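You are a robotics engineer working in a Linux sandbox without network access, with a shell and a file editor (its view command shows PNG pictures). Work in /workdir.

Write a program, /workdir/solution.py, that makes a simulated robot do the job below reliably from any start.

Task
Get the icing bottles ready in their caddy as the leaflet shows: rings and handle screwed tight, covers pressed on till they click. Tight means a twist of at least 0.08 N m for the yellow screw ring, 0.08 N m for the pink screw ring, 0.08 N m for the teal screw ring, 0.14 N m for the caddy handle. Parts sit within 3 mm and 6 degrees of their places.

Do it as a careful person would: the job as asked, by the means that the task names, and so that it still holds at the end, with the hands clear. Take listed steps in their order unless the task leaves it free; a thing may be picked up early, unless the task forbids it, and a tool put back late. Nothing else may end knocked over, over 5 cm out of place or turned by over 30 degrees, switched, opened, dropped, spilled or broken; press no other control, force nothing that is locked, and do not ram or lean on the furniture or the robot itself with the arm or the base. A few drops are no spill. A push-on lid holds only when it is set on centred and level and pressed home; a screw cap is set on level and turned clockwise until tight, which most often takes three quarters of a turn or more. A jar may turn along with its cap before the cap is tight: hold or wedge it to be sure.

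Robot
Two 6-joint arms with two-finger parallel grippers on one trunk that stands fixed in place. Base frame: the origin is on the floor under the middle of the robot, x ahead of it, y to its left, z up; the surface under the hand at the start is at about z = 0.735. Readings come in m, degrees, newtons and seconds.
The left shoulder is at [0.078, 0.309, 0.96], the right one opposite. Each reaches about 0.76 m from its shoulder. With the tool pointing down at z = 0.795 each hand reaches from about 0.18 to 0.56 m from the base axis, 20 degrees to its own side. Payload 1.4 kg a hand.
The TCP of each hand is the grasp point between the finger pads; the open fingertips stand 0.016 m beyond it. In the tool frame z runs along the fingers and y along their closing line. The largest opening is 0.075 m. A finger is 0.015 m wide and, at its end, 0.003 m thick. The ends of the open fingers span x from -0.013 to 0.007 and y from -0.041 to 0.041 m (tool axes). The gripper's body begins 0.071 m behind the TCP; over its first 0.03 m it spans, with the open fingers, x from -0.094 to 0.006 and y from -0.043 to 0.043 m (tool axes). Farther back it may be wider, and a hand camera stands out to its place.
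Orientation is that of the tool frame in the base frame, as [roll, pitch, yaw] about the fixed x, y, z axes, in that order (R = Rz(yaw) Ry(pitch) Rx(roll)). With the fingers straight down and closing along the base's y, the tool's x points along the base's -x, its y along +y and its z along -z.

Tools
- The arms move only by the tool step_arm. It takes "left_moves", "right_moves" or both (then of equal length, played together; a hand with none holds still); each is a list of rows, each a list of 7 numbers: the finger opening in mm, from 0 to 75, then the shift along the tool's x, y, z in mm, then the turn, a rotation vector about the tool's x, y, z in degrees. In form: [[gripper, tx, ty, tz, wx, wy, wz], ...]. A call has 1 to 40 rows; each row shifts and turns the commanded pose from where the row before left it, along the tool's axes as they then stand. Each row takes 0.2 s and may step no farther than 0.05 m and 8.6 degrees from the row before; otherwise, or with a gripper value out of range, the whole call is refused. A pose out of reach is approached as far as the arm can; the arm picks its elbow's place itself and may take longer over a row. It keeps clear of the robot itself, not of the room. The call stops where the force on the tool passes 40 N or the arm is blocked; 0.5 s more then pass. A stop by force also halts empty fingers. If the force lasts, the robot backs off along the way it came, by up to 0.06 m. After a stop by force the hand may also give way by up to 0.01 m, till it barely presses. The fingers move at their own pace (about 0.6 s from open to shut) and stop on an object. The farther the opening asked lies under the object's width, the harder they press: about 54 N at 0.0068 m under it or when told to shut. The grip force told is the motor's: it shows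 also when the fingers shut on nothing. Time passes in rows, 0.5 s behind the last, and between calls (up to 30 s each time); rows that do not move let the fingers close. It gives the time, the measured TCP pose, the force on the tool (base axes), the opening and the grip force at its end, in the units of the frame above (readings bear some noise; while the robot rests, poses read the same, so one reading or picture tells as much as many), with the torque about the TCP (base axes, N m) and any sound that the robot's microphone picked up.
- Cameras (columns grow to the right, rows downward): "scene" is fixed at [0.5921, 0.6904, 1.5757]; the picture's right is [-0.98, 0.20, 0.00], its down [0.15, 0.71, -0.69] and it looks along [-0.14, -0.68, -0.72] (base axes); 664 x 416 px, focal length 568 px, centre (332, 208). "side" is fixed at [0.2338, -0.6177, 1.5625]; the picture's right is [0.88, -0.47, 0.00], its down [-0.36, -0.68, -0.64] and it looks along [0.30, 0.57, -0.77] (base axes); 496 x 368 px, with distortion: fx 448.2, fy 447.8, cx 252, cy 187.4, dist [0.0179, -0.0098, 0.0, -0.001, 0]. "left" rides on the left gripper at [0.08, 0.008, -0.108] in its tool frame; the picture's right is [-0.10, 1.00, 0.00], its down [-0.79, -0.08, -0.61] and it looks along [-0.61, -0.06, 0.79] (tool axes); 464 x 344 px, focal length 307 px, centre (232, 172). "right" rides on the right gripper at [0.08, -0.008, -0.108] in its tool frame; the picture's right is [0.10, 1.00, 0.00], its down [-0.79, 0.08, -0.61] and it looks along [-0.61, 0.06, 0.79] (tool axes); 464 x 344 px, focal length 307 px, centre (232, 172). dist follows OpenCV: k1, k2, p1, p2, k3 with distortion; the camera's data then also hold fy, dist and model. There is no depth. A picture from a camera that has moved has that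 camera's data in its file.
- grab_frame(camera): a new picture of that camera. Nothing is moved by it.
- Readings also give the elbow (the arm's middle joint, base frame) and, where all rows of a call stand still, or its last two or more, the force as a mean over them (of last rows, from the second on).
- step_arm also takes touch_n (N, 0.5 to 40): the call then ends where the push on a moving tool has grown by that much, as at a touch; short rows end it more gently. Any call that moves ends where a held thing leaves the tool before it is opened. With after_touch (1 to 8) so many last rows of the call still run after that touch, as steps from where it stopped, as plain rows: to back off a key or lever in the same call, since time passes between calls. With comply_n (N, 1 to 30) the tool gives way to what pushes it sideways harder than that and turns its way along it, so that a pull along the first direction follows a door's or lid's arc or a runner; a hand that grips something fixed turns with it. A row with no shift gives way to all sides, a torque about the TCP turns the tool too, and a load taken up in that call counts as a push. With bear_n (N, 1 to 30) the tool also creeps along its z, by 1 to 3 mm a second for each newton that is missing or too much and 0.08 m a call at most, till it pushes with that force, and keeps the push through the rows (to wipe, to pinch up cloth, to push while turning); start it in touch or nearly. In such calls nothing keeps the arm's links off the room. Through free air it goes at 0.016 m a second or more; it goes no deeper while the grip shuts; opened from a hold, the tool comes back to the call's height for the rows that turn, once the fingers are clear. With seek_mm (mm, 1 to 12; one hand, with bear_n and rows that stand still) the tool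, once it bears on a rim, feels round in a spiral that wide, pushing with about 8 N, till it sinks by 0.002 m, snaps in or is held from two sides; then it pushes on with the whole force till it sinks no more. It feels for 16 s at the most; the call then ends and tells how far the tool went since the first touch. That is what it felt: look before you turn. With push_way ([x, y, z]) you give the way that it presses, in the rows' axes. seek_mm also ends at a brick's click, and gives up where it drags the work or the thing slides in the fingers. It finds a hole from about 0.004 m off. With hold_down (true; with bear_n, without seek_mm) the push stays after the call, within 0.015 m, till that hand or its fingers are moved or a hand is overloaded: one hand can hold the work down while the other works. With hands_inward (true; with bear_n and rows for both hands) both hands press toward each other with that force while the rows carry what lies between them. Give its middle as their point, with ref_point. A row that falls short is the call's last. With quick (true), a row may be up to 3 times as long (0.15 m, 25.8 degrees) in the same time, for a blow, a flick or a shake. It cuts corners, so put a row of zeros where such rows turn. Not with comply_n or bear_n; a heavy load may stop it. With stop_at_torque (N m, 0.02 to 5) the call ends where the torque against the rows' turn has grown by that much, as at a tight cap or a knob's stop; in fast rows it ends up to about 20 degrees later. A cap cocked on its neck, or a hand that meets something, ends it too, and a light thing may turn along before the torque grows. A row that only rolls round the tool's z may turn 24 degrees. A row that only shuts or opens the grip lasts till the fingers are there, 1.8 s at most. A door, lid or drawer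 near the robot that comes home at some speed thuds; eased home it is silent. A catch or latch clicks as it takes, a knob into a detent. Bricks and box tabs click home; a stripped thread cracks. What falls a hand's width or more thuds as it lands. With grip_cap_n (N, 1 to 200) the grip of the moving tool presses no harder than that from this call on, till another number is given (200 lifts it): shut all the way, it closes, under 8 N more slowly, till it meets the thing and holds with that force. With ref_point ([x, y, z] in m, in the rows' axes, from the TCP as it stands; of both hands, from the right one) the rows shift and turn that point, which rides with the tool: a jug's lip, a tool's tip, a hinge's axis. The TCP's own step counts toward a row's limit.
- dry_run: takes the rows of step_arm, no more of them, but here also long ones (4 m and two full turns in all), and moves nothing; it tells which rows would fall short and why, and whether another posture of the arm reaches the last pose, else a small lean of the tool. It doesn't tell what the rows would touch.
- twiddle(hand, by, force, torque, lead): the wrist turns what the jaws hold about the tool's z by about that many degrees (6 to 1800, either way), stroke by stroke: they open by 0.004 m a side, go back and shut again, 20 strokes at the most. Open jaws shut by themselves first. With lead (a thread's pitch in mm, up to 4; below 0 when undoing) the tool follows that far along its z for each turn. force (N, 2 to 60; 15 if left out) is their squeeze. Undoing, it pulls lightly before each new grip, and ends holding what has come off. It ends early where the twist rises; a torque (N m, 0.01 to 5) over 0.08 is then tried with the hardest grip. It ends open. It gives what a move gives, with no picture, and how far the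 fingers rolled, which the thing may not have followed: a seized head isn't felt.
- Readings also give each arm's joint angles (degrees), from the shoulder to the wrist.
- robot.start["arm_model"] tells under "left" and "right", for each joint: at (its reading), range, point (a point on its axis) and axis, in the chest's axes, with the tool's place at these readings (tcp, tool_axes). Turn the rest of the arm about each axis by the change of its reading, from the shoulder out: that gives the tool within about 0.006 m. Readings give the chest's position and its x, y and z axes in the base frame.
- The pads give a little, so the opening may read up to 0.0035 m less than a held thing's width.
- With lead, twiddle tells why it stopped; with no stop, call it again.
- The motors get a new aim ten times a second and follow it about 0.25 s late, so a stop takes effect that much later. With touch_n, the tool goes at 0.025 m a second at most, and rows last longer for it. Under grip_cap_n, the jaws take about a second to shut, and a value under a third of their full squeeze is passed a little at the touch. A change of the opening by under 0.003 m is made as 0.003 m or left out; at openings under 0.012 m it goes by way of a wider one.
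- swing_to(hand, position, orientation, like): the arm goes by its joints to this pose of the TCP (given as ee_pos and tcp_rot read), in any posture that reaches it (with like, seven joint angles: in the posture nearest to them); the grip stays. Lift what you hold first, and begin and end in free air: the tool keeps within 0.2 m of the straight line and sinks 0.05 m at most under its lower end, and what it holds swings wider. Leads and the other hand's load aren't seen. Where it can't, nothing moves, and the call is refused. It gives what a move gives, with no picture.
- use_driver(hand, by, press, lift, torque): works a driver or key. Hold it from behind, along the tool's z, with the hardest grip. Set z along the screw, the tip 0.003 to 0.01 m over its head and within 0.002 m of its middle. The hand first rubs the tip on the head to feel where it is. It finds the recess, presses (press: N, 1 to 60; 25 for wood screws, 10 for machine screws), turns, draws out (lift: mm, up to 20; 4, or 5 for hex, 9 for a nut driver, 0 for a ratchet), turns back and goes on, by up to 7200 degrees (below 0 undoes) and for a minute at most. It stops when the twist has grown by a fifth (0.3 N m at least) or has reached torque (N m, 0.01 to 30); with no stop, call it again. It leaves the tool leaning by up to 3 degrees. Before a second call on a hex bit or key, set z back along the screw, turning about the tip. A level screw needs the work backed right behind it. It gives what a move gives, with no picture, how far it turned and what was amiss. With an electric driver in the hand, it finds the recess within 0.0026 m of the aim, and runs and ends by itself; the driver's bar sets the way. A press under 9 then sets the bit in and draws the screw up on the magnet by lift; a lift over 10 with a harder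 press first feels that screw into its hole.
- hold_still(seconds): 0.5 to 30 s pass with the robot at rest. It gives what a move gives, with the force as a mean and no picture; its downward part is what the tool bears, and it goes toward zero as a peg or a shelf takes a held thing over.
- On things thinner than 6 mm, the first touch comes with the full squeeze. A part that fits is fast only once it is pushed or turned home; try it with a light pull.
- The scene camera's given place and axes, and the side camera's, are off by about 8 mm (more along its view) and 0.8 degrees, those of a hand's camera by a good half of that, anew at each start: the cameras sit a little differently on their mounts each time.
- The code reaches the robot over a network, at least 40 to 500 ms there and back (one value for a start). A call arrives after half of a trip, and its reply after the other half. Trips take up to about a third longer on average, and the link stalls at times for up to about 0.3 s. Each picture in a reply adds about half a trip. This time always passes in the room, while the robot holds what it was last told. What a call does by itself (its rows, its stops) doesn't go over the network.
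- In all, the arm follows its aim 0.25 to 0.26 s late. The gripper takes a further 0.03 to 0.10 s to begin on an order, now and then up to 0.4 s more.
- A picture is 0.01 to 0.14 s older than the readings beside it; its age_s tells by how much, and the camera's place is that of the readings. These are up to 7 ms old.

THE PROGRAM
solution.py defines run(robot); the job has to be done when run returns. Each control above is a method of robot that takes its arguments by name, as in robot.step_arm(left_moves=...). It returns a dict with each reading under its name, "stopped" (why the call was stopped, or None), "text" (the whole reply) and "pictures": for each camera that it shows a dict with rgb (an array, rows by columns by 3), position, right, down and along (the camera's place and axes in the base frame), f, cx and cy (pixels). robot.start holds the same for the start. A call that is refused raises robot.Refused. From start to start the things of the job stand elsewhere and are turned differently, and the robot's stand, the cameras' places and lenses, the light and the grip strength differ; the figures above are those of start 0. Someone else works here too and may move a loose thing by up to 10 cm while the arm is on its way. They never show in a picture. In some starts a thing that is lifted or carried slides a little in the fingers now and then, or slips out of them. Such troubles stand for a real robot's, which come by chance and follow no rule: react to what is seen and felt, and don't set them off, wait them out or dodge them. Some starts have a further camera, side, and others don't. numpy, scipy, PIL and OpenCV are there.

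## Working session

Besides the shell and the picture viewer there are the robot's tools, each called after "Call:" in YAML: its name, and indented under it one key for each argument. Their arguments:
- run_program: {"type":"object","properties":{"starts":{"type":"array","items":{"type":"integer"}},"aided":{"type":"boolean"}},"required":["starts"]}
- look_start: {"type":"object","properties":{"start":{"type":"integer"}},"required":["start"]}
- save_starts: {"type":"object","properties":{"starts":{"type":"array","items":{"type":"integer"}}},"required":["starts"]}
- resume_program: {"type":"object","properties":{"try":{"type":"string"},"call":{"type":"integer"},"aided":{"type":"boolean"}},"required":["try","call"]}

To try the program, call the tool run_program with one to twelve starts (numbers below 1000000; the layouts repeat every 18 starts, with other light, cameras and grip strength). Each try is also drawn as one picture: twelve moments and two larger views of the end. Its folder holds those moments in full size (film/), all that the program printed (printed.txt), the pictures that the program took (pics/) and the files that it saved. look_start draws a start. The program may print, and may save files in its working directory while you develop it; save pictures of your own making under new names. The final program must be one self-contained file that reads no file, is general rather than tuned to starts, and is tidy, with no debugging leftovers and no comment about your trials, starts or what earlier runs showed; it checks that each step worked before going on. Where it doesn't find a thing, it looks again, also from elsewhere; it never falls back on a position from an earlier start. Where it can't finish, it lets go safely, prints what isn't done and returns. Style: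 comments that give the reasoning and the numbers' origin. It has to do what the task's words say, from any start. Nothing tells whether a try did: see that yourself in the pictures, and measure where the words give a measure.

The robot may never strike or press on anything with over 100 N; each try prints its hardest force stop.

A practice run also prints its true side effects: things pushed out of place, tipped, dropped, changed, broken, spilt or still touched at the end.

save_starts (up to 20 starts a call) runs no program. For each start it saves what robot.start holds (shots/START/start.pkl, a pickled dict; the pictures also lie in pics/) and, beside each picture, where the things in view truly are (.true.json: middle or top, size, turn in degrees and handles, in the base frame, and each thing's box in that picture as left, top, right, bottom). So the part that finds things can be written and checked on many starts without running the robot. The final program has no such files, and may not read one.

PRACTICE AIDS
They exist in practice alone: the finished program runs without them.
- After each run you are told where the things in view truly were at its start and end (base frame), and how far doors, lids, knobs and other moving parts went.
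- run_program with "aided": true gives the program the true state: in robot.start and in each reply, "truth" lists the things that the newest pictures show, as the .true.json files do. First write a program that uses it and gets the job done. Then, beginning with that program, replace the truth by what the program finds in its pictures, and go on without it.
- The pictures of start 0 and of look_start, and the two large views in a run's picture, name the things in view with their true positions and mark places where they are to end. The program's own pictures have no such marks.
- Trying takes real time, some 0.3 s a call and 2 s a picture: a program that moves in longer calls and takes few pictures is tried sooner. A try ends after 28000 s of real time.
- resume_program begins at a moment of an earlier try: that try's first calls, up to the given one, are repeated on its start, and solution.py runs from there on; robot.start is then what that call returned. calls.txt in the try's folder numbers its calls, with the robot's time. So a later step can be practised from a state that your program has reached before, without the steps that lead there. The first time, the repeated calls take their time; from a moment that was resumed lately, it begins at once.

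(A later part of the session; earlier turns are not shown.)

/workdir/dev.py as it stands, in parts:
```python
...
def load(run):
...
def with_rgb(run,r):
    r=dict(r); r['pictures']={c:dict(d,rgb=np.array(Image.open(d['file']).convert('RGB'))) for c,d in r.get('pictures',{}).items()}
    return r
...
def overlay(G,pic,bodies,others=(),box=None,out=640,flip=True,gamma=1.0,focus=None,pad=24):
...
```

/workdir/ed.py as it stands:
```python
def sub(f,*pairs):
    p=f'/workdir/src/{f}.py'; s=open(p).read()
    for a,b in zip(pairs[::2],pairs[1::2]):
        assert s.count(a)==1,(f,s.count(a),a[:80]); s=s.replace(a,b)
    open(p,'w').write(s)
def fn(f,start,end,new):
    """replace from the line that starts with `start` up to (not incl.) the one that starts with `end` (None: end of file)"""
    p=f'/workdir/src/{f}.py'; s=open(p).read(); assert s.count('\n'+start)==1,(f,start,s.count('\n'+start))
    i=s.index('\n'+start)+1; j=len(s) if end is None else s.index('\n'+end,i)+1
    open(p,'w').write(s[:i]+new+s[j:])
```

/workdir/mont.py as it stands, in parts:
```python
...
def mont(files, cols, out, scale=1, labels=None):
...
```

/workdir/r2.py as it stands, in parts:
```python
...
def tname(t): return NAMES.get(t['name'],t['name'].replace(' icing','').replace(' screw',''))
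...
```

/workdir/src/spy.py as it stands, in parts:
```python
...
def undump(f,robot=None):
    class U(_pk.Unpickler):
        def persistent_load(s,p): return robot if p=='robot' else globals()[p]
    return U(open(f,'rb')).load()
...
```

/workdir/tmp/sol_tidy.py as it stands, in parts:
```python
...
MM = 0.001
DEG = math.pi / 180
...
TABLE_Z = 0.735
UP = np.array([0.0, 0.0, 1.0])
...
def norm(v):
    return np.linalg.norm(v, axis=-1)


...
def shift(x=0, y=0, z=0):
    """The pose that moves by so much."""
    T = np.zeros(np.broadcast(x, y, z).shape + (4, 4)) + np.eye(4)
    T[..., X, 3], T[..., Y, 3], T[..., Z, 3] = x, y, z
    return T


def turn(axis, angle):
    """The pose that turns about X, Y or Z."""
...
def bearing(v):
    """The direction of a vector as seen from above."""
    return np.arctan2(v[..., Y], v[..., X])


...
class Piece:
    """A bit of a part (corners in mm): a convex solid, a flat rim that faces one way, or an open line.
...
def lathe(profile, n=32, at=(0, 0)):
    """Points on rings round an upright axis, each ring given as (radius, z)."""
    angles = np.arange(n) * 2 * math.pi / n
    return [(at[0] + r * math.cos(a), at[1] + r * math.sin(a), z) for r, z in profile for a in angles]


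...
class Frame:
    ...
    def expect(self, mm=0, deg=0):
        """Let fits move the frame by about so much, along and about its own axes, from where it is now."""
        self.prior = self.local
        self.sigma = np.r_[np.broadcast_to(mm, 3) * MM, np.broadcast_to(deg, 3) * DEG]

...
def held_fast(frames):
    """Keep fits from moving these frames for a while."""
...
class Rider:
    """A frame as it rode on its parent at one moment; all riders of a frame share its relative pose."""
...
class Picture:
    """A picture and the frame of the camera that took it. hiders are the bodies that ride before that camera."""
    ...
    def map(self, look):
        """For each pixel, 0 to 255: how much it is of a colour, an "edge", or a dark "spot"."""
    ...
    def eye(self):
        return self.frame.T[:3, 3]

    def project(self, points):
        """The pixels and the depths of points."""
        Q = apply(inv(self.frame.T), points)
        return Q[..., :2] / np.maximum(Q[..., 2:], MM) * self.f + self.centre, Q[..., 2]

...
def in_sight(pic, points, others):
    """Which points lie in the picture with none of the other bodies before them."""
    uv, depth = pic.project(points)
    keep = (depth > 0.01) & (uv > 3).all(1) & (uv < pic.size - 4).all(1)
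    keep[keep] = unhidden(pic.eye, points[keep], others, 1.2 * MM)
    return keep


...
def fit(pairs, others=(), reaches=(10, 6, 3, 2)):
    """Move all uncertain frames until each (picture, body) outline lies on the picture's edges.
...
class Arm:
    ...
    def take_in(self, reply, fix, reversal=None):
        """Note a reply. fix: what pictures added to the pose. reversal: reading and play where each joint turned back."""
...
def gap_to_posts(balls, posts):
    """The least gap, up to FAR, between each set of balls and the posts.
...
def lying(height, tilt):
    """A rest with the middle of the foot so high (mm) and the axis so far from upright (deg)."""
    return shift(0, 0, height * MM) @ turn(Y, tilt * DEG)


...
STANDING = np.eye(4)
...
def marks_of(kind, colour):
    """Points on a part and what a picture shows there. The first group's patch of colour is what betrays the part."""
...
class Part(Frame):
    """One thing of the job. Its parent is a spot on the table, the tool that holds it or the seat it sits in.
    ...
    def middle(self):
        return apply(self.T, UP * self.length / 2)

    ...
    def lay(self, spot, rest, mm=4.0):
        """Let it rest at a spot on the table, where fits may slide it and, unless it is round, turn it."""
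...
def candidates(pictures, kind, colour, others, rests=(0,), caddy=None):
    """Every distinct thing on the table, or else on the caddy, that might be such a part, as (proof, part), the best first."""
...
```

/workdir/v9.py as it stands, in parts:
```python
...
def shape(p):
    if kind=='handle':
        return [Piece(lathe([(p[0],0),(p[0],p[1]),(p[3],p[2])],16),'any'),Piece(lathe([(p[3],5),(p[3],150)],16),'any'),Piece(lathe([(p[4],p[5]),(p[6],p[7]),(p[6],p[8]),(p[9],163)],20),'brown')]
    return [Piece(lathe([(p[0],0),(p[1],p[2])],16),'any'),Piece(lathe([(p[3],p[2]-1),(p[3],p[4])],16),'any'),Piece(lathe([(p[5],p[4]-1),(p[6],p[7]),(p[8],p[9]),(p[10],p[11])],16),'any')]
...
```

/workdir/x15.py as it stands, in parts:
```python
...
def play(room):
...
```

```bash
cd /workdir && cat src/g_survey.py; ls runs/033_start585 | head -30; cat replay.py
```

```text
# ---------------------------------------------------------------- getting to know the robot and the table

# How far each joint may be off its reading (deg). Together they turn the hand by the 2 to 6 degrees that the task states.
JOINT_ERRORS = np.radians([0.6, 0.5, 0.9, 1.8, 1.5, 2.5])
# The leaflet's parts besides the caddy: kind, colour and number. The plainest come first, as they rule out places for the rest.
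KIT = ([("bottle", colour, 1) for colour in POCKETS] + [("brush", None, 1), ("handle", None, 1)]
       + [("ring", colour, 1) for colour in POCKETS] + [("cover", None, 3), ("nozzle", None, 3)])
# The least proof that counts as having found a part: over what glints and other things score, about half of a clear find.
ENOUGH = {"caddy": 0.3, "bottle": 0.2, "brush": 0.17, "handle": 0.25, "ring": 0.33, "cover": 0.33, "nozzle": 0.3}
# The corners of the part of the table that the cameras are pointed at; their pictures take in the rim round it.
SEARCH_AREA = (0.2, -0.5), (0.79, 0.51)
# The mesh of the table's map.
CELL = 4 * MM


def cells_in(low, high, spacing):
    """A mesh of points on the table."""
    return np.column_stack(grid(np.arange(low[X], high[X], spacing), np.arange(low[Y], high[Y], spacing), TABLE_Z))


def in_order(arm, postures):
    """The postures, each time the one nearest to where the arm is."""
    postures = list(postures)
    while postures:
        yield postures.pop(int(np.argmin([np.abs(q - arm.q).max() for q in postures])))


def covering_views(room, cells, count, used=()):
    """For each free arm, postures whose pictures together show the cells well, each from several places and none as in used."""
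    x, y, z, heading, lean = grid(np.arange(0.2, 0.6, 0.05), np.arange(-0.5, 0.51, 0.06), (0.95, 0.99, 1.04),
                                  np.arange(-75, 76, 25) * DEG, np.arange(-40, 21, 15) * DEG)
    options, cameras = [], []
    free = [arm for arm in room.arms if not arm.load]
    for arm in free:
        q = arm.chain.ik(shift(x, y, z) @ leaning(heading, lean))
        q = q[arm.chain.joint_room(q) > 5 * DEG]
        q = q[room.clearance(arm, q) > room.margin]
        options += [(arm, posture) for posture in q]
        cameras.append(arm.chain.fk(q) @ arm.camera.local)
    cameras = np.vstack(cameras)
    eyes, Q = cameras[:, :3, 3], apply(inv(cameras), cells)
    u, v = np.moveaxis(Q[..., :2] / np.maximum(Q[..., 2:], MM) * 307, -1, 0)
    # Shut fingers hide a wedge that begins 40 pixels above the picture's middle.
    worth = (np.abs(u) < 210) & (np.abs(v) < 150) & (np.abs(u) > 0.66 * (v + 65))
    worth = worth * ramp(-norm(Q), -0.55, -0.3) * ramp((eyes[:, Z:] - TABLE_Z) / norm(Q), 0.4, 0.7)
    need, fresh, chosen = np.ones(len(cells)), np.ones(len(eyes)), []
    for eye in used:
        fresh *= 0.5 + 0.5 * ramp(norm(eyes - eye), 0.02, 0.08)
    for _ in range(count):
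        best = (worth @ need ** 2 * fresh).argmax()
        need *= 1 - 0.5 * worth[best]
        fresh *= 0.4 + 0.6 * ramp(norm(eyes - eyes[best]), 0.02, 0.1)
        chosen.append(options[best])
    return {arm: [q for owner, q in chosen if owner is arm] for arm in free}


def look_over(room, cells, count, used=(), finger_pictures=None):
    """Pictures that show the cells. With finger_pictures, a few with the fingers apart are added to that list."""
    pictures = []
    for arm, postures in covering_views(room, cells, count, used).items():
        openings = [] if finger_pictures is None else [60 * MM, 12 * MM, 28 * MM, 44 * MM, FULL_OPENING]
        for q in in_order(arm, postures):
            room.travel(arm, q)
            if openings:
                arm.set_fingers(openings.pop())
                finger_pictures.append((arm.snap(), arm.tool))
            if arm.opening > 0:
                arm.set_fingers(0)
            pictures.append(arm.snap())
    return pictures


def look_round(room, arm, target):
    """Seven pictures of a place from postures that differ as much as they can in every joint."""
    q, eyes = room.views(arm, target, 100, np.arange(0.24, 0.45, 0.03))
    distance = norm(eyes - target)
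    zenith = np.arccos((eyes - target)[:, Z] / distance)
    chosen = []
    for _ in range(7):
        novelty = np.min([np.abs(q - old).sum(1) for old in chosen], 0) if chosen else -2 * zenith
        chosen.append(q[(3 * distance - 0.7 * novelty + 4 * np.maximum(zenith - 55 * DEG, 0)).argmin()])
    pictures = []
    for posture in in_order(arm, chosen):
        room.travel(arm, posture)
        pictures.append(arm.snap())
    return pictures


def caddy_in(pictures):
    """The caddy as the one picture that shows it best has it, or None."""
    found = [entry for pic in pictures for entry in candidates([pic], "caddy", None, [])[:1]]
    score, caddy = max(found, key=lambda entry: entry[0], default=(0, None))
    return caddy if score > ENOUGH["caddy"] else None


def adjust(room, pairs, others, reaches):
    """Fit the arms' and cameras' errors together with the parts' places."""
    for arm in room.arms:
        arm.chain.sigma = JOINT_ERRORS
        arm.camera.expect(2, 0.4)
    support = fit(pairs + room.finger_pairs, others, reaches)
    for arm in room.arms:
        arm.chain.sigma = np.zeros(6)
        arm.camera.expect()
    return support[:len(pairs)]


def sighting(pic, caddy):
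    """The pixel at which the caddy's middle truly shows, from the shift of its outline that best encloses brown."""
    P, N, K = outline(pic, caddy)
    uv, N = pic.project(apply(caddy.T, P[K == 0]))[0], N[K == 0]
    moves = np.column_stack(grid(*[np.arange(-100, 101, 4)] * 2))
    score = sum(np.sign(inset) * shows(pic, "brown", uv - inset * N + moves[:, None]).sum(1) for inset in (-12, -5, 5, 12))
    return pic.project(caddy.middle)[0] + moves[score.argmax()]


def adjust_roughly(room, views, caddy):
    """Bring the caddy's middle to where it shows. The joints may be off by more than a fit to edges can make up."""
    spot, seen = caddy.parent.local, np.array([sighting(pic, caddy) for pic in views])

    def misses(errors):
        for arm, own in zip(room.arms, errors[2:].reshape(2, 6)):
            arm.chain.correct(own * JOINT_ERRORS - arm.chain.zero)
        caddy.parent.local = shift(*errors[:2] * 0.03) @ spot
        # A sighting is good to about 4 pixels, or else quite wrong.
        miss = (np.array([pic.project(caddy.middle)[0] for pic in views]) - seen) / 4
        return np.r_[(miss / (1 + norm(miss)[:, None] ** 2) ** 0.25).ravel(), errors]

    misses(least_squares(misses, np.zeros(14)).x)


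def calibrate(room, pictures):
    """Find the caddy, and from it how each arm's joints are off. Returns the caddy and its pictures."""
    for _ in range(3):
        caddy = caddy_in(pictures[::-1][:30])
        # With no caddy in sight yet, the middle of the table is looked at from all sides.
        target = caddy.middle if caddy else np.r_[WORK_AREA.mean(0), TABLE_Z]
        views = [pic for arm in room.arms for pic in look_round(room, arm, target)]
        caddy, pictures = caddy_in(views), pictures + views
        if caddy:
            adjust_roughly(room, views, caddy)
            adjust_roughly(room, views, caddy)
            caddy = caddy_in(views)
        if caddy:
            caddy.parent.expect((30, 30, 0.3), (0, 0, 8))
            support = adjust(room, [(pic, caddy) for pic in views], (), (20, 14, 10, 6, 6, 3, 2))
            # For each arm, most pictures have to bear the fit out well.
            if np.median(np.reshape([s.mean() if len(s) else 0 for s in support], (2, -1)), 1).min() > 0.27:
                caddy.parent.expect((4, 4, 0.3), (0, 0, 3))
                return caddy, views
    raise Trouble("the caddy was not found")


def best_views(pictures, part, others, count):
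    """The nearest pictures that show a part."""
    seen = [pic for pic in pictures if in_sight(pic, part.middle[None], pic.hiders + [p for p in others if p is not part])[0]]
    return sorted(seen, key=lambda pic: norm(pic.eye - part.middle))[:count]


def find_kit(pictures, caddy):
    """The parts that the pictures show, the names of those they don't, and the places of finds that are in doubt."""
    parts, missing, doubtful = [caddy], [], []
    for kind, colour, count in KIT:
        # Things of another kit lie farther off, so of two likely finds the one nearer to the caddy is preferred.
        found = sorted(((score - max(0, norm(part.middle - caddy.middle) - 0.42), part)
                        for score, part in candidates(pictures, kind, colour, parts)), key=lambda entry: -entry[0])
        scores = [score for score, _ in found] + [0] * (count + 1)
        if scores[count - 1] < 1.25 * max(ENOUGH[kind], scores[count]):
            doubtful += [part.middle for _, part in found[count - 1:count + 1]]
        say('  kit', kind, colour, ' '.join('%.2f' % s for s in scores[:count + 1]))
        taken = [part for score, part in found[:count] if score > ENOUGH[kind]]
        parts += taken
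        missing += [Part(kind, colour).name] * (count - len(taken))
    return parts, missing, doubtful


def map_table(room, pictures):
    """Note where the table is free, and put posts where something stands that is no part of the job."""
    cells = cells_in(*WORK_AREA, CELL)
    shape = len(set(cells[:, X])), len(set(cells[:, Y]))
    bare = np.zeros(len(cells))
    for pic in pictures:
        uv, depth = pic.project(cells)
        bare = np.maximum(bare, shows(pic, "table", uv) * (depth > 0.1) * (depth < 0.7))
    posts = [post for part in room.parts if part.kind != "brush" for post in part.posts]
    under_parts = gap_to_posts(np.column_stack([cells, 0 * bare])[:, None], posts) < 10 * MM
    free = cv2.morphologyEx(((bare > 0.6) | under_parts).reshape(shape).astype(np.uint8), cv2.MORPH_CLOSE, np.ones((3, 3)))
    _, labels, stats, _ = cv2.connectedComponentsWithStats(cv2.morphologyEx(free, cv2.MORPH_OPEN, np.ones((5, 5))))
    free = (labels == 1 + stats[1:, 4].argmax()).astype(np.uint8)
    room.free_table = CELL * cv2.distanceTransform(np.pad(free, 1), cv2.DIST_L2, 5)[1:-1, 1:-1]
    table = cv2.fillConvexPoly(0 * free, cv2.convexHull(cv2.findNonZero(np.uint8(room.free_table > 0.025))), 1)
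    clutter = cv2.morphologyEx(cv2.dilate(table, np.ones((5, 5))) * (1 - free), cv2.MORPH_OPEN, np.ones((3, 3)))
    room.fixtures = []
    for contour in cv2.findContours(clutter, cv2.RETR_EXTERNAL, cv2.CHAIN_APPROX_SIMPLE)[0]:
        corners = WORK_AREA[0] + CELL * cv2.boxPoints(cv2.minAreaRect(contour))[:, ::-1]
        short, long = sorted(corners[[1, 3]] - corners[0], key=norm)
        middle, half = corners.mean(0), (long - unit(long) * norm(short) * 0.8) / 2
        # The leaflets lie behind the far wall. Of the rest the brush's stand is the tallest near the parts, at 36 mm.
        if middle[X] < 0.72:
            room.fixtures.append((*(middle - half), *(middle + half), norm(short) / 2 + CELL / 2, TABLE_Z + 0.038))


def survey(room):
    """Calibrate, find every part and map the table. Returns the names of the parts that weren't found."""
    cells, room.finger_pairs = cells_in(*SEARCH_AREA, 0.03), []
    pictures = look_over(room, cells, 18, finger_pictures=room.finger_pairs)
    for arm in room.arms:
        own = [pic for pic in pictures if pic.frame.frame is arm.camera]
        arm.gain = white_balance(own)
        for pic in own:
            pic.gain = np.float32(arm.gain)
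    fit(room.finger_pairs, reaches=(30, 20, 12, 8, 5, 3, 2))
    caddy, views = calibrate(room, pictures)
    pictures += views
    # What is missing or in doubt is looked for again, from places not yet used.
    for attempt in range(4):
        with held_fast(pic.frame.parent for pic in pictures):
            room.parts, missing, doubtful = find_kit(pictures, caddy)
        if attempt == 3 or not missing and (attempt or not doubtful):
            break
        if doubtful:
            pictures += look_over(room, np.array(doubtful), len(doubtful) + 2, [pic.eye for pic in pictures])
        if missing:
            pictures += look_over(room, cells, 10, [pic.eye for pic in pictures])
    pairs = [(pic, part) for part in room.parts for pic in best_views(pictures, part, room.parts, 14 if part is caddy else 5)]
    adjust(room, pairs, room.parts, (4, 3, 2))
    map_table(room, pictures)
    room.margin = 25 * MM
    return missing


calls.txt
ck00_124.pkl
ck01_166.pkl
film
film.png
fits
log.pkl
pics
printed.txt
say.txt
solution.py
from fake import *
class Replay:
    """answers with a run's logged replies; strict=False lets the arguments differ"""
    class Refused(Exception): pass
    class End(BaseException): pass
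    def __init__(s,run,skip=0):
        s.run=run; s.L=[x for x in load(run) if x[0]!='note']; s.start=s.last=with_rgb(run,s.L[0][2]); s.i=skip; s.truth=s.start.get('truth'); s.off=None
    @property
    def n(s): return s.i
    def note(s,*a): pass
    def __getattr__(s,name):
        if name.startswith('_'): raise AttributeError(name)
        def call(**k):
            s.i+=1
            if s.i>=len(s.L): raise s.End('log ends')
            n,a,r=s.L[s.i]
            if n=='refused': raise s.Refused(r[1])
            if n!=name or set(a)!=set(k): raise s.End(f'call {s.i}: {name} {list(k)} but logged {n} {list(a)}')
            if 'time_s' in r: s.last=r
            if name=='grab_frame' and r.get('truth'): s.truth=r['truth']
            return with_rgb(s.run,r)
        return call
```

```bash
cd /workdir && sed -n 128,215p src/c_arm.py; grep -n "def snap" -A 22 src/c_arm.py; python3 - <<'E'
from r2 import *
L=load('033_start585')
for x in L:
    if x[0]=='grab_frame' and x[2]['n']>180:
        print(x[1],x[2]['n'],[t for t in x[2]['truth'] if t['name']=='piping nozzle']); break
E
```

```text
class Arm:
    """One arm, steered joint by joint. q and T are the posture and the tool's pose as they truly are, not as read.

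    command is the pose that the robot was last told, and sure whether that is known exactly. load is the held part,
    and by_tips tells that it was taken with the very ends of the fingers.
    goal is the posture last set out for, and bad_goals are those at which the present step has gone wrong.
    balks is how often in the present step the robot has halted it for coming too near to the other arm.
    """

    def __init__(self, robot, hand, side):
        self.robot, self.hand, self.side = robot, hand, side
        self.chain, self.plain = TrueChain(side), Chain(side)
        # The task puts the hand cameras off by a good half of 8 mm (more along the view) and 0.8 degrees.
        self.camera, self.gain = Frame(camera_mount(side), mm=(3, 3, 6), deg=0.4), np.ones(3)
        self.play, self.more_lag = np.zeros(6), np.zeros((2, 6))
        self.opening, self.load, self.load_width, self.sure, self.stopped = FULL_OPENING, None, 0.0, False, None
        self.by_tips, self.partner, self.goal, self.bad_goals, self.balks = False, None, None, [], 0
        self.take_in(robot.start, np.eye(4))
        self.command = self.plain.fk(self.read)

    def take_in(self, reply, fix, reversal=None):
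        """Note a reply. fix: what pictures added to the pose. reversal: reading and play where each joint turned back."""
        self.reply, self.width = reply, reply[self.hand + "_width"]
        T = shift(*reply[self.hand + "_ee_pos"])
        T[:3, :3] = Rotation.from_euler("xyz", reply[self.hand + "_tcp_rot"], degrees=True).as_matrix()
        self.read = self.plain.ik(T)
        if reversal is not None:
            self.play = np.clip(reversal[1] - (self.read - reversal[0]), -PLAY, PLAY)
        self.q = self.read + self.play + SAG * weight_torques(self.plain, self.read)
        self.tool = Frame(np.eye(4), Posture(self.chain, self.q), hand_shape(self.width), mm=1.0, deg=0.15)
        self.tool.local = fix
        if self.load:
            self.load.parent.parent = self.tool

    @property
    def T(self):
        return self.tool.T

    @property
    def in_hand(self):
        """The held part's pose in the tool's frame."""
        return self.load.parent.local @ self.load.local

    def send(self, goals, **options):
        """Command tool poses, one a row. Rows are relative and the robot rounds them, so their rounded sum is kept."""
        rows = []
        for goal in goals:
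            step = step_of(inv(self.command) @ goal)
            for left in range(max(1, math.ceil(max(norm(step[:3]) / 0.049, norm(step[3:]) / (8.5 * DEG)))), 0, -1):
                step = step_of(inv(self.command) @ goal) / left
                row = np.r_[(step[:3] / MM).round(1), (step[3:] / DEG).round(2)]
                rows.append([self.opening / MM] + row.tolist())
                self.command = self.command @ nudge(row * np.repeat([MM, DEG], 3))
        for first in range(0, len(rows), 40):
            try:
                reply = self.robot.step_arm(**{self.hand + "_moves": rows[first:first + 40]}, **options)
            except self.robot.Refused as refusal:
                self.stopped = str(refusal)
                self.finish(self.robot.hold_still(seconds=0.5), None)
                raise Trouble(f"a move was refused: {refusal}")
            self.stopped = why_stopped(reply)
            self.balks += self.stopped == CROWDED
            if self.stopped:
                break
        return reply

    def finish(self, reply, reversal):
        """Note the reply that ended a move."""
        self.take_in(reply, self.tool.local, reversal)
        if self.stopped:
            # A stop moves the commands of both hands to about where they are.
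            self.partner.take_in(reply, self.partner.tool.local)
            for arm in (self, self.partner):
                arm.command, arm.sure = arm.plain.fk(arm.read), False

    def drive(self, postures, bear=0.0, learn=False, **options):
        """Go through postures, one a row, each joint commanded ahead by its lag. Returns whether nothing stopped it.

        bear is a downward force (N), for all rows or for each. With learn, what each joint ends short by is added to its lag.
        """
        if not self.sure:
            self.pin_command()
        q, read, play, way = self.q, self.read, self.play, np.zeros(6)
        reversal, commands = np.array([read, play]), []
        point = apply(inv(self.T), self.load.middle) if self.load else PADS
        lifts = (self.load.weight if self.load else 0) - np.broadcast_to(bear, len(postures))
318:    def snap(self):
319-        """A new picture from this hand's camera."""
320-        data = self.robot.grab_frame(camera=self.hand)["pictures"][self.hand]
321-        return Picture(data, Rider(self.camera, self.tool), [self.tool], self.gain)
322-
323-
{'camera': 'left'} 186 [{'name': 'piping nozzle', 'centre': [0.57, 0.193, 0.743], 'size': [0.022, 0.021, 0.034], 'yaw': 34.0, 'tilt': 106, 'foot_top_z': [0.726, 0.759]}, {'name': 'piping nozzle', 'centre': [0.684, -0.067, 0.752], 'size': [0.022, 0.021, 0.034], 'yaw': 57.0, 'tilt': 0, 'foot_top_z': [0.735, 0.769]}, {'name': 'piping nozzle', 'centre': [0.45, -0.197, 0.752], 'size': [0.022, 0.021, 0.034], 'yaw': -49.0, 'tilt': 0, 'foot_top_z': [0.735, 0.769]}]
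```

```bash
cd /workdir && cat > n1.py <<'E'
from r2 import *
import collections
C=collections.defaultdict(set)
for d in sorted(glob.glob('runs/0[12-3][0-9]_*/log.pkl')):
    run=d.split('/')[1]
    if int(run[:3])<19: continue
    with open(d,'rb') as f:
        try:
            prev={}
            while True:
                x=pickle.load(f)
                if x[0]=='grab_frame':
                    for t in x[2].get('truth') or []:
                        if t['centre'][2]<0.76 and t.get('tilt',0)>60 and tname(t) in('nozzle','cover') : C[tname(t),t['tilt'],t['centre'][2]].add(run)
        except (EOFError,pickle.UnpicklingError): pass
for k,v in sorted(C.items()): print(k,len(v),sorted(v)[:8])
E
time python3 n1.py
cat > n2.py <<'E'
from r2 import *
def pics_of(run,ck,n0,n1):
    room=undump(glob.glob(f'runs/{run}/ck{ck:02d}_*')[0]); out=[]
    for x in load(run):
        if x[0]=='grab_frame' and n0<=x[2]['n']<=n1:
            arm=room.arms[x[1]['camera']=='right']; arm.load=None; r=with_rgb(run,x[2])
            if last is None: continue
            arm.play[:]=0; arm.take_in(last,np.eye(4))
            pic=Picture(r['pictures'][arm.hand],Rider(arm.camera,arm.tool),[arm.tool],arm.gain); pic.truth=r['truth']; pic.n=r['n']; out.append(pic)
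        elif x[0] not in('note','refused') and 'left_ee_pos' in x[2]: last=x[2]
    return room,out
if __name__=='__main__':
    ims=[]
    for run in ('033_start582','033_start583','033_start585','033_start587'):
        room,pics=pics_of(run,1,175,330); k=0
        for pic in pics:
            for t in pic.truth:
                if t['name']=='piping nozzle' and t['tilt']>90 and t['centre'][2]<0.745 and k<12:
                    uv,d=pic.project(np.array(t['centre'])); 
                    if not in_sight(pic,np.array([t['centre']]),pic.hiders)[0]: continue
                    w=0.04*307/d; M=np.array([[1,0,-(uv[0]-w)],[0,1,-(uv[1]-w)]])*55/w
                    f=lambda im:cv2.warpAffine(im,M,(110,110),flags=cv2.INTER_CUBIC)[::-1,::-1]
                    ims.append(np.vstack([f(pic.rgb),np.dstack([f(pic.map('grey')),f(pic.map('spot')),f(pic.map('table'))//3])])); k+=1
        ims+=[np.zeros((220,110,3),'uint8')]*(12-k)
    mont(ims,12,'tmp/m.png')
E
python3 n2.py
```

```text
('cover', 97, 0.746) 50 ['023_start500', '023_start501', '023_start502', '023_start503', '023_start504', '023_start505', '023_start506', '023_start507']
('nozzle', 106, 0.743) 5 ['030_start578', '033_start582', '033_start583', '033_start585', '033_start587']
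('nozzle', 109, 0.756) 1 ['033_start583']
real	0m1.784s
user	0m1.652s
sys	0m0.117s
```

View /workdir/tmp/m.png

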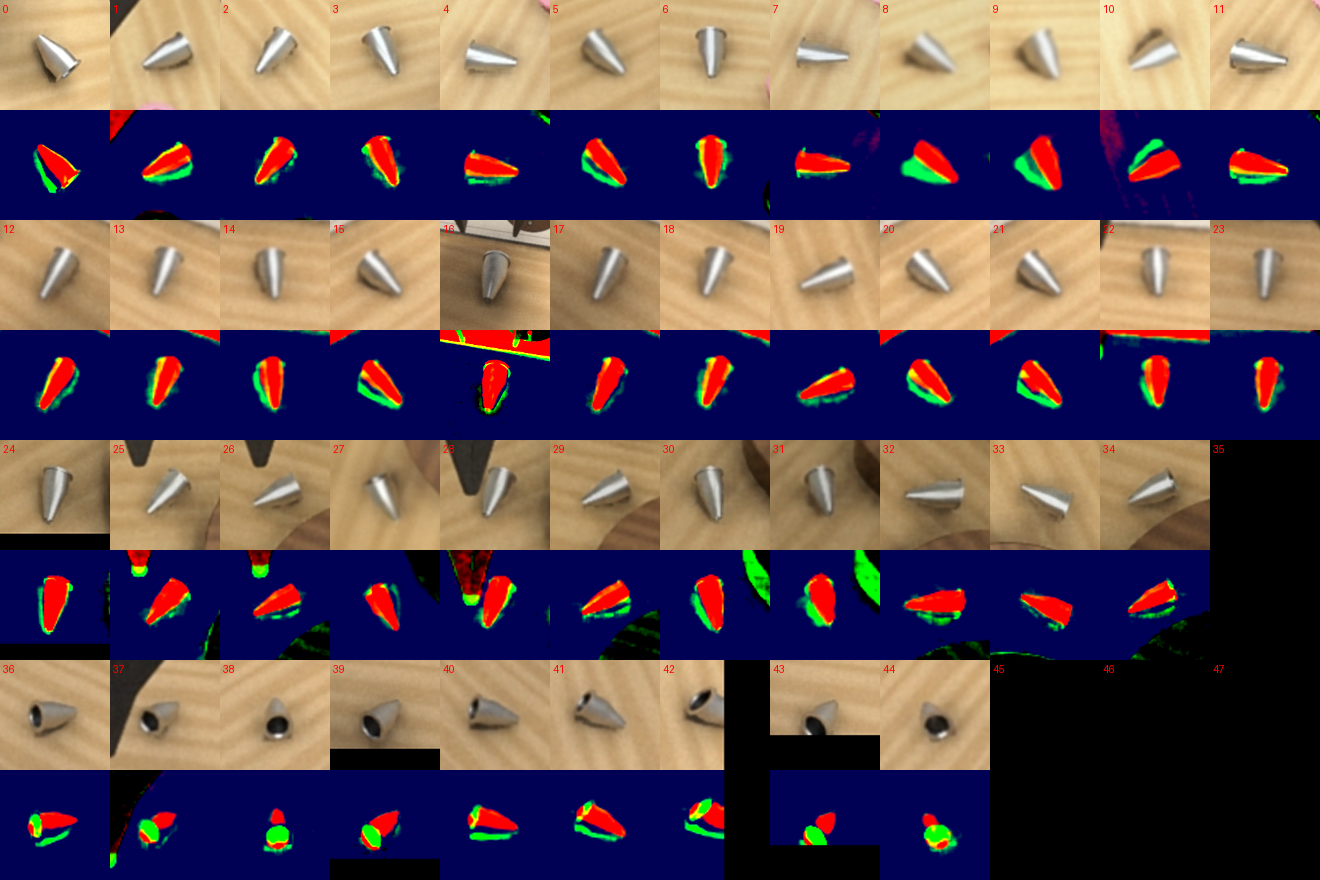

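```bash
cd /workdir && python3 - <<'E'
import ed
ed.sub('e_parts', '"nozzle": [(STANDING, 0), (lying(10.7, 98.5), 360)],', '"nozzle": [(STANDING, 0), (lying(12.55, 106.2), 360)],')
ed.sub('e_parts', '''                Piece(lathe([(9.1, 0.3), (9, 14), (5.95, 24.5), (2.4, 33.7)], 24), "any")]''', '''                Piece(lathe([(9.1, 0.3), (9, 14), (5.95, 24.5), (2.4, 33.7)], 24), "any"),
                Piece(lathe([(8.3, 0)], 20), "dark", -UP)]''')
ed.sub('e_parts', 'def marks_of(kind, colour):', 'def marks_of(kind, colour, rest=0):')
ed.sub('e_parts', '''    }[kind]
    return [(look''', '''    }[kind]
    if kind == "nozzle" and rest:
        # Standing, it mirrors the table but for its rim. Lying, it mirrors the ceiling all along and hides the hole in its tip.
        marks = [("grey", lathe([(7.5, 6), (7.5, 14), (4.5, 23), (1.5, 30)], 6))]
    return [(look''')
ed.sub('e_parts', '''        self.rest = rest
''', '''        self.rest, self.marks = rest, marks_of(self.kind, self.colour, rest)
''')
ed.sub('f_find', '''    found, probe = [], Part(kind, colour)
''', '''    found = []
''')
ed.sub('f_find', '''    for rest in rests:
        seen =''', '''    for rest in rests:
        probe = Part(kind, colour).lay(np.eye(4), rest)
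        seen =''')
E
grep -n "DISPLACED\|== step\|find nozzle" runs/030_start578/say.txt runs/031_start577/say.txt | cut -c1-150 | head -40; ls runs/030_start578/ck* runs/031_start577/ck*
cat > n3.py <<'E'
from n2 import *
import time
def sets():
    for run,ck,n0,n1 in [('033_start582',1,175,250),('033_start583',1,180,270),('033_start583',1,590,680),('033_start585',1,178,250),('033_start587',1,178,250)]:
        room,pics=pics_of(run,ck,n0,n1); pics=[p for p in pics if p.hiders[0].shape and np.abs(p.eye[2])>0.9 and any(t['name']=='piping nozzle' for t in p.truth) or p.eye[2]>0.95]
        T=[t for p in pics for t in p.truth if t['name']=='piping nozzle' and t['tilt']>90]
        c=np.median([t['centre'] for t in T],0)
        first=next(i for i,p in enumerate(pics) if any(t['name']=='piping nozzle' and t['tilt']>90 and norm(c-t['centre'])<0.003 for t in p.truth))
        yield run,room,pics[first+1:],c
if __name__=='__main__':
  for k,(run,room,pics,c) in enumerate(sets()):
    if k%2!=int(sys.argv[1]): continue
    part=room.seats[1].part; others=[p for p in room.parts if p is not part]; caddy=room.parts[0]
    known=[post for o in others if o is not caddy for post in o.posts]+room.fixtures
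    for n in (4,8,22):
        P=pics[:n]; t=time.time()
        with held_fast(p.frame.parent for p in P):
            F=[e for g in (None,caddy) for e in candidates(P,'nozzle',None,others,(0,1),g)]
        true=[(s,p) for s,p in F if norm(p.middle-c)<0.02]; false=[(s,p) for s,p in F if norm(p.middle-c)>=0.02]
        gap=lambda p:gap_to_posts(np.r_[p.middle[:2],TABLE_Z,0][None],known)
        print(run[-3:],len(P),'TRUE',['%.2f r%d err %.1f az %.0f'%(s,p.rest,norm(p.middle-c)/MM,bearing(p.T[:3,2])/DEG) for s,p in true],'FALSE',['%.2f r%d z%.0f gap %.0f'%(s,p.rest,p.middle[2]/MM,gap(p)/MM) for s,p in sorted(false,key=lambda e:-e[0]) if gap(p)>0][:4],'%.0fs'%(time.time()-t),flush=True)
E
(python3 n3.py 0 > tmp/n0.txt 2>&1 &  python3 n3.py 1 > tmp/n1.txt 2>&1; wait); cat tmp/n0.txt tmp/n1.txt
```

```text
runs/030_start578/say.txt:12:== step 0 pink bottle t 229 call 130
runs/030_start578/say.txt:38:== step 1 yellow bottle t 353 call 175
runs/030_start578/say.txt:71:== step 2 teal bottle t 447 call 228
runs/030_start578/say.txt:97:== step 3 nozzle t 528 call 273
runs/030_start578/say.txt:123:== step 4 teal ring t 623 call 320
runs/030_start578/say.txt:133:  DISPLACED [497.9 -38.8 919.9] [116.9 -28.8 167.9] y-84 t0 foot 0
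runs/030_start578/say.txt:159:  find nozzle [('0.45', 0, array([338.1,  23.1, 751.8])), ('0.16', 1, array([379.5,  -1.1, 743.2])), ('0.14', 1, array([
runs/030_start578/say.txt:238:== step 5 cover t 1230 call 576
runs/031_start577/say.txt:12:== step 0 pink bottle t 222 call 116
runs/031_start577/say.txt:38:== step 1 yellow bottle t 333 call 156
runs/031_start577/say.txt:64:== step 2 teal bottle t 437 call 202
runs/031_start577/say.txt:98:== step 3 nozzle t 612 call 282
runs/031_start577/say.txt:128:  find nozzle [('0.42', 1, array([ 306.5, -116.5,  743.2])), ('0.28', 1, array([393.6, -20.1, 773.2])), ('0.27', 1, arra
runs/031_start577/say.txt:129:  find nozzle [('0.47', 1, array([ 458.5, -410.4,  743.2])), ('0.46', 1, array([ 307.4, -115.3,  743.2])), ('0.30', 1, a
runs/031_start577/say.txt:130:  find nozzle [('0.33', 1, array([406.5,   7.4, 773.2])), ('0.32', 1, array([ 457.8, -408.4,  743.2])), ('0.28', 1, arra
runs/031_start577/say.txt:139:  find nozzle [('0.42', 1, array([ 306.7, -115.8,  743.2])), ('0.32', 1, array([ 471.5, -219.9,  743.2])), ('0.30', 1, a
runs/031_start577/say.txt:140:  find nozzle [('0.48', 1, array([ 307.2, -115.6,  743.2])), ('0.38', 1, array([ 453.9, -411.2,  743.2])), ('0.35', 1, a
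runs/031_start577/say.txt:141:  find nozzle [('0.33', 1, array([407.7,   8.5, 773.2])), ('0.31', 1, array([522.8,  29.2, 773.2])), ('0.30', 0, array([
runs/030_start578/ck00_130.pkl
runs/030_start578/ck01_175.pkl
runs/030_start578/ck02_228.pkl
runs/030_start578/ck03_273.pkl
runs/030_start578/ck04_320.pkl
runs/030_start578/ck05_576.pkl
runs/031_start577/ck00_116.pkl
runs/031_start577/ck01_156.pkl
runs/031_start577/ck02_202.pkl
runs/031_start577/ck03_282.pkl
582 4 TRUE ['0.48 r1 err 2.9 az -165'] FALSE ['0.32 r1 z773 gap 29', '0.00 r0 z752 gap 50', '0.00 r0 z752 gap 50', '0.00 r1 z743 gap 50'] 2s
582 8 TRUE ['0.51 r1 err 1.0 az -169', '0.12 r0 err 19.5 az 0'] FALSE ['0.31 r1 z773 gap 27', '0.26 r1 z773 gap 25', '0.12 r1 z743 gap 14', '0.12 r0 z752 gap 17'] 5s
582 22 TRUE ['0.51 r1 err 1.0 az -169', '0.11 r0 err 19.9 az 0'] FALSE ['0.30 r1 z773 gap 50', '0.27 r1 z773 gap 25', '0.25 r1 z773 gap 29', '0.24 r1 z743 gap 27'] 17s
583 4 TRUE ['0.42 r1 err 1.3 az -90'] FALSE ['0.25 r1 z773 gap 28', '0.18 r1 z773 gap 50', '0.16 r0 z782 gap 15', '0.15 r1 z773 gap 50'] 5s
583 8 TRUE ['0.42 r1 err 1.7 az -89'] FALSE ['0.24 r1 z773 gap 31', '0.22 r1 z773 gap 50', '0.18 r0 z752 gap 50', '0.18 r0 z782 gap 50'] 9s
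583 22 TRUE ['0.53 r1 err 0.8 az -90'] FALSE ['0.30 r1 z773 gap 50', '0.26 r0 z782 gap 50', '0.25 r1 z773 gap 50', '0.22 r1 z773 gap 31'] 27s
587 4 TRUE ['0.36 r1 err 0.4 az -45'] FALSE ['0.11 r1 z743 gap 14', '0.08 r0 z752 gap 18', '0.08 r1 z743 gap 2', '0.07 r0 z752 gap 25'] 2s
587 8 TRUE ['0.46 r1 err 1.3 az -44'] FALSE ['0.37 r1 z773 gap 29', '0.17 r1 z743 gap 10', '0.13 r1 z743 gap 14', '0.09 r0 z752 gap 19'] 5s
587 22 TRUE ['0.39 r1 err 1.4 az -45'] FALSE ['0.36 r1 z773 gap 50', '0.31 r1 z773 gap 50', '0.31 r1 z773 gap 29', '0.29 r1 z773 gap 50'] 20s
583 4 TRUE ['0.49 r1 err 1.3 az -170'] FALSE ['0.22 r1 z773 gap 15', '0.19 r1 z743 gap 50', '0.15 r1 z743 gap 2', '0.15 r0 z782 gap 50'] 3s
583 8 TRUE ['0.40 r1 err 7.5 az -166'] FALSE ['0.24 r1 z773 gap 15', '0.20 r1 z773 gap 30', '0.19 r1 z743 gap 50', '0.15 r0 z782 gap 50'] 6s
583 22 TRUE ['0.40 r1 err 5.9 az -167'] FALSE ['0.35 r1 z773 gap 50', '0.27 r1 z773 gap 50', '0.27 r1 z743 gap 50', '0.22 r1 z773 gap 43'] 17s
585 4 TRUE ['0.58 r1 err 1.0 az 131'] FALSE ['0.34 r1 z773 gap 50', '0.32 r1 z773 gap 50', '0.25 r1 z773 gap 50', '0.25 r1 z773 gap 22'] 4s
585 8 TRUE ['0.45 r1 err 2.2 az 135'] FALSE ['0.34 r1 z773 gap 50', '0.32 r1 z773 gap 50', '0.30 r1 z743 gap 50', '0.27 r1 z773 gap 19'] 10s
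585 21 TRUE ['0.51 r1 err 3.9 az 136'] FALSE ['0.34 r1 z743 gap 2', '0.34 r1 z773 gap 50', '0.31 r1 z743 gap 50', '0.28 r1 z773 gap 19'] 25s
```

```bash
cd /workdir && cat > src/exp15.py <<'E'
_lay=Part.lay
def lay(self,spot,rest,mm=4.0):
    _lay(self,spot,rest,mm)
    if self.kind=='nozzle':
        for piece in self.shape[:2]: piece.look='grey' if rest else 'any'
    return self
Part.lay=lay
E
(EXP=exp15 python3 n3.py 0 > tmp/n0.txt 2>&1 &  EXP=exp15 python3 n3.py 1 > tmp/n1.txt 2>&1; wait); cat tmp/n0.txt tmp/n1.txt; grep -n "fit@\|pick\|TROUBLE\|put down\|in hand\|grip" runs/033_start583/say.txt | sed -n '14,60p' | cut -c1-170
```

```text
582 4 TRUE ['0.52 r1 err 1.6 az -165'] FALSE ['0.25 r1 z773 gap 21', '0.00 r0 z752 gap 50', '0.00 r0 z752 gap 50', '0.00 r1 z743 gap 50'] 2s
582 8 TRUE ['0.49 r1 err 0.6 az -167', '0.12 r0 err 19.5 az 0'] FALSE ['0.23 r1 z773 gap 21', '0.19 r1 z773 gap 24', '0.12 r0 z752 gap 17', '0.06 r1 z743 gap 14'] 5s
582 22 TRUE ['0.49 r1 err 0.6 az -168', '0.11 r0 err 19.9 az 0'] FALSE ['0.24 r1 z743 gap 26', '0.23 r1 z743 gap 50', '0.20 r1 z773 gap 50', '0.19 r1 z773 gap 25'] 19s
583 4 TRUE ['0.39 r1 err 1.3 az -91'] FALSE ['0.19 r1 z773 gap 29', '0.16 r0 z782 gap 50', '0.16 r0 z782 gap 15', '0.09 r0 z752 gap 50'] 5s
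583 8 TRUE ['0.34 r1 err 1.7 az -88'] FALSE ['0.21 r1 z773 gap 50', '0.18 r0 z752 gap 50', '0.18 r0 z782 gap 50', '0.14 r1 z773 gap 13'] 10s
583 22 TRUE ['0.46 r1 err 0.7 az -90'] FALSE ['0.26 r0 z782 gap 50', '0.25 r1 z773 gap 50', '0.19 r1 z743 gap 19', '0.18 r1 z773 gap 50'] 27s
587 4 TRUE ['0.37 r1 err 1.3 az -39'] FALSE ['0.09 r1 z743 gap 12', '0.08 r0 z752 gap 18', '0.07 r0 z752 gap 25', '0.06 r1 z743 gap 4'] 2s
587 8 TRUE ['0.44 r1 err 1.5 az -39'] FALSE ['0.33 r1 z773 gap 29', '0.10 r1 z743 gap 11', '0.09 r0 z752 gap 19', '0.08 r1 z743 gap 13'] 5s
587 22 TRUE ['0.36 r1 err 1.1 az -40'] FALSE ['0.30 r1 z773 gap 50', '0.25 r1 z773 gap 50', '0.21 r1 z773 gap 50', '0.20 r1 z773 gap 31'] 20s
583 4 TRUE ['0.49 r1 err 1.1 az -171'] FALSE ['0.15 r0 z782 gap 50', '0.13 r1 z743 gap 50', '0.13 r1 z773 gap 23', '0.13 r1 z773 gap 30'] 3s
583 8 TRUE ['0.49 r1 err 1.2 az -170'] FALSE ['0.17 r1 z743 gap 1', '0.15 r1 z773 gap 23', '0.15 r0 z782 gap 50', '0.15 r1 z773 gap 30'] 6s
583 22 TRUE ['0.50 r1 err 1.2 az -170'] FALSE ['0.26 r1 z773 gap 50', '0.20 r1 z773 gap 50', '0.20 r1 z743 gap 50', '0.17 r0 z782 gap 50'] 17s
585 4 TRUE ['0.56 r1 err 0.8 az 133'] FALSE ['0.24 r1 z773 gap 50', '0.24 r0 z782 gap 50', '0.22 r1 z773 gap 50', '0.19 r1 z773 gap 23'] 4s
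585 8 TRUE ['0.62 r1 err 1.5 az 128'] FALSE ['0.29 r1 z743 gap 50', '0.26 r1 z743 gap 4', '0.24 r1 z773 gap 50', '0.24 r0 z782 gap 50'] 10s
585 21 TRUE ['0.54 r1 err 0.8 az 131'] FALSE ['0.37 r1 z743 gap 0', '0.29 r1 z743 gap 50', '0.26 r1 z743 gap 1', '0.26 r1 z743 gap 23'] 27s
35:   fit@165 bot 0.54(89)/0.61(89)/0.32(234) cad 0.45(346)/0.46(285)/0.36(404) fix [0.7 0.3 0.4] [-0.8 -0.0 -0.2] [ 0.6 -0.1 -0.9] | err [-0.2  0.6 -0.2] y0 t0 foot 9
36:  in hand [-0.9  0.0 -0.3 -0.3 -0.2  0.1] width 43.8 0.42
39:   fit@169 bot 0.40(107)/0.47(203) cad 0.49(281)/0.38(346) fix [-0.7  0.2 -0.5] [ 0.6 -0.0 -0.8] | err [0.2 0.8 0.0] y0 t0 foot 8
42:pick nozzle right lean 4 cost 0.7 rest None
43:   fit@173 noz 0.36(97) fix [-0.1 -0.1  0.1] | err [ 0.4  1.0 -0.2] y-119 t0 foot 0
44:   fit@175 noz 0.28(104) fix [0.1 0.1 0.3] | err [ 0.4  0.4 -0.2] y-119 t0 foot 0
45:   fit@177 noz 0.32(125) fix [-0.1 -0.1  0.6] | err [ 0.7  0.9 -0.1] y-119 t0 foot 0
47:   fit@182 noz 0.38(81) fix [0.0 0.0 0.0] | err [-0.5  0.9 -0.1] y-119 t1 foot 47
48:  in hand [ 0.8  0.1  2.0  0.1 -0.2  0.0] width 17.7 0.36
51:pick nozzle right lean 31 cost 7.5 rest 1
52:   fit@207 noz 0.08(123) fix [ 0.0 -0.1 -0.1] | err [-3.0  4.8  0.2] y-108 t106 foot -11
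53:TROUBLE the nozzle is not where it was [None, None] [-3.0  4.8  0.2] y-108 t106 foot -11
57:TROUBLE the nozzle is not where it was [None, None] [-3.0  4.8  0.2] y-108 t106 foot -11
61:TROUBLE the nozzle is not where it was [None, None] [-3.0  4.8  0.2] y-108 t106 foot -11
65:TROUBLE the nozzle is not where it was [None, None] [-3.0  4.8  0.2] y-108 t106 foot -11
69:TROUBLE the nozzle is not where it was [None, None] [-3.0  4.8  0.2] y-108 t106 foot -11
73:pick nozzle right lean 29 cost 9.0 rest 1
74:   fit@502 noz 0.13(133) fix [0.5 0.0 0.1] | err [10.1  4.1  0.2] y-108 t106 foot -11
75:   fit@504 noz 0.13(134) fix [0.1 0.1 0.1] | err [10.1  4.3  0.2] y-108 t106 foot -11
76:   fit@506 noz 0.16(140) fix [0.1 0.0 0.1] | err [11.3  4.4  0.2] y-104 t106 foot -11
78:  grip width 20.1 of 18.0 force 13.5
79:   fit@511 noz 0.26(141) fix [-0.0  0.0 -0.0] | err [16.3 12.2  1.5] y-72 t106 foot 37
80:  in hand [ 0.3  0.1 -0.0 -0.0  3.6 -0.0] width 20.1 0.25
81:   fit@515 noz 0.24(142) fix [0.0 0.0 0.0] | err [-0.6 20.1  5.4] y-22 t109 foot 2
82:  in hand [ 0.6 -0.0 -0.4 -0.0  3.5 -0.1] width 20.1 0.24
83:  put down [0.1 0.6 0.3] [-3.0 -0.3  1.7] [-0.5 -1.5  4.8]
84:   fit@519 noz 0.12(146) fix [-0.2 -0.0 -0.2] | err [-1.8 21.6  0.2] y-22 t106 foot -11
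85:pick nozzle left lean 3 cost 7.0 rest 1
86:   fit@525 noz 0.13(113) fix [-0.4 -0.0 -0.2] | err [-1.7 23.4  0.2] y-22 t106 foot -11
87:TROUBLE the nozzle is not where it was [None, None] [-1.7 23.4  0.2] y-22 t106 foot -11
91:TROUBLE the nozzle is not where it was [None, None] [-1.7 23.4  0.2] y-22 t106 foot -11
95:TROUBLE the nozzle is not where it was [None, None] [-1.7 23.4  0.2] y-22 t106 foot -11
99:TROUBLE the nozzle is not where it was [None, None] [-1.7 23.4  0.2] y-22 t106 foot -11
103:TROUBLE the nozzle is not where it was [None, None] [-1.7 23.4  0.2] y-22 t106 foot -11
```

```bash
cd /workdir && cat > n4.py <<'E'
from n2 import *
rng=np.random.default_rng(0); ims=[]
room,pics=pics_of('033_start583',1,200,530); P={p.n:p for p in pics}
for n,c,az in [(207,(0.620,-0.221),-90),(502,(0.619,-0.222),-90),(504,(0.619,-0.222),-90),(506,(0.619,-0.222),-90),(519,(0.265,-0.049),-170),(525,(0.265,-0.049),-170)]:
    pic=P[n]; t=[t for t in pic.truth if t['name']=='piping nozzle' and t['tilt']>90][0]; c=t['centre']; out=''
    for look in('any','grey'):
        R=[]
        for k in range(8):
            p=Part('nozzle').lay(shift(*(np.array(c[:2])+rng.normal(0,2*MM,2)),TABLE_Z)@turn(Z,(az+rng.normal(0,4))*DEG)@shift(-0.01615),1); p.parent.expect((2,2,0.3),(0,0,8))
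            for q in p.shape[:2]: q.look=look
            pic.frame.parent.local=np.eye(4)
            s=fit([(pic,p)],[],(12,8,5,3,2))[0]; R.append([s.mean(),norm(p.middle-c)/MM,bearing(p.T[:3,2])/DEG])
        R=np.array(R); out+=' | %s sup %.2f..%.2f err %.1f..%.1f az %.0f..%.0f'%(look,*np.c_[R.min(0),R.max(0)].ravel())
        ims.append(overlay(G,pic,[p],box='auto',out=220,pad=40))
    print(n,out)
mont(ims,6,'tmp/m.png')
E
python3 n4.py
```

```text
207  | any sup 0.05..0.07 err 1.0..5.4 az -99..-88 | grey sup 0.01..0.04 err 1.1..6.0 az -92..-81
502  | any sup 0.03..0.06 err 1.1..5.2 az -94..-83 | grey sup 0.01..0.01 err 1.2..4.0 az -94..-82
504  | any sup 0.04..0.07 err 0.4..4.4 az -95..-83 | grey sup 0.01..0.01 err 1.2..5.7 az -93..-87
506  | any sup 0.09..0.12 err 0.4..3.9 az -97..-82 | grey sup 0.01..0.02 err 1.1..4.6 az -95..-86
519  | any sup 0.06..0.07 err 1.6..4.0 az -172..-163 | grey sup 0.01..0.04 err 1.0..7.8 az -180..177
525  | any sup 0.05..0.10 err 3.5..7.2 az -174..-162 | grey sup 0.01..0.03 err 2.0..6.6 az -179..-168
```

View /workdir/tmp/m.png

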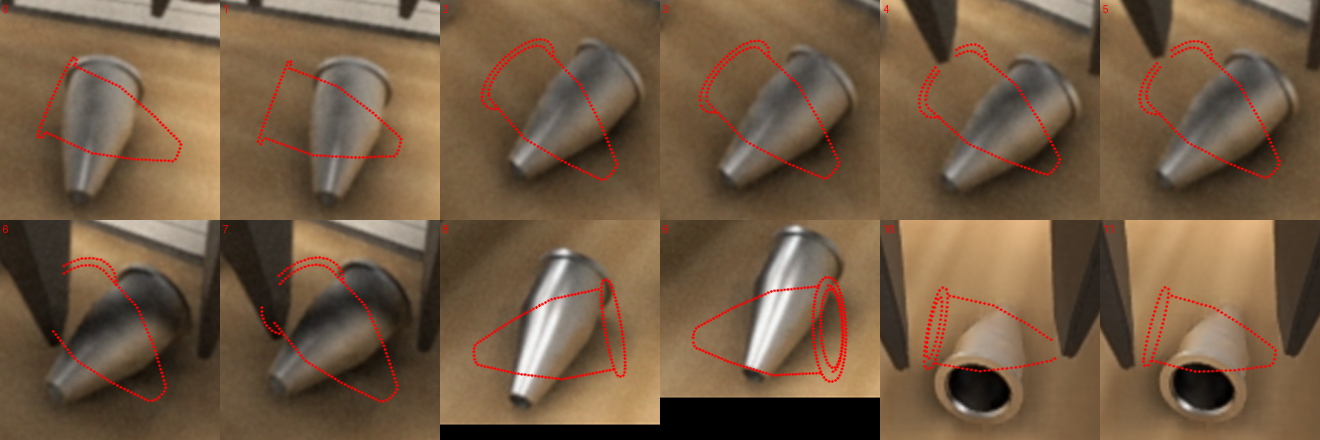

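```bash
cd /workdir && sed -i 's/,-90)/,-XX)/g; s/,-170)/,-90)/g; s/-XX/-170/g' n4.py && python3 n4.py
```

```text
207  | any sup 0.28..0.45 err 0.5..4.0 az -174..-171 | grey sup 0.21..0.32 err 0.4..3.2 az -177..-171
502  | any sup 0.25..0.42 err 1.2..3.6 az -176..-166 | grey sup 0.12..0.23 err 1.2..2.6 az -177..-172
504  | any sup 0.26..0.42 err 0.4..3.4 az -174..-171 | grey sup 0.10..0.21 err 0.9..2.8 az -177..-169
506  | any sup 0.33..0.41 err 1.2..2.9 az -172..-170 | grey sup 0.05..0.17 err 0.8..4.1 az -173..-168
519  | any sup 0.17..0.35 err 0.2..3.8 az -93..-87 | grey sup 0.03..0.18 err 0.5..5.9 az -97..-87
525  | any sup 0.16..0.38 err 1.4..3.0 az -93..-90 | grey sup 0.06..0.28 err 1.0..3.1 az -99..-90
```

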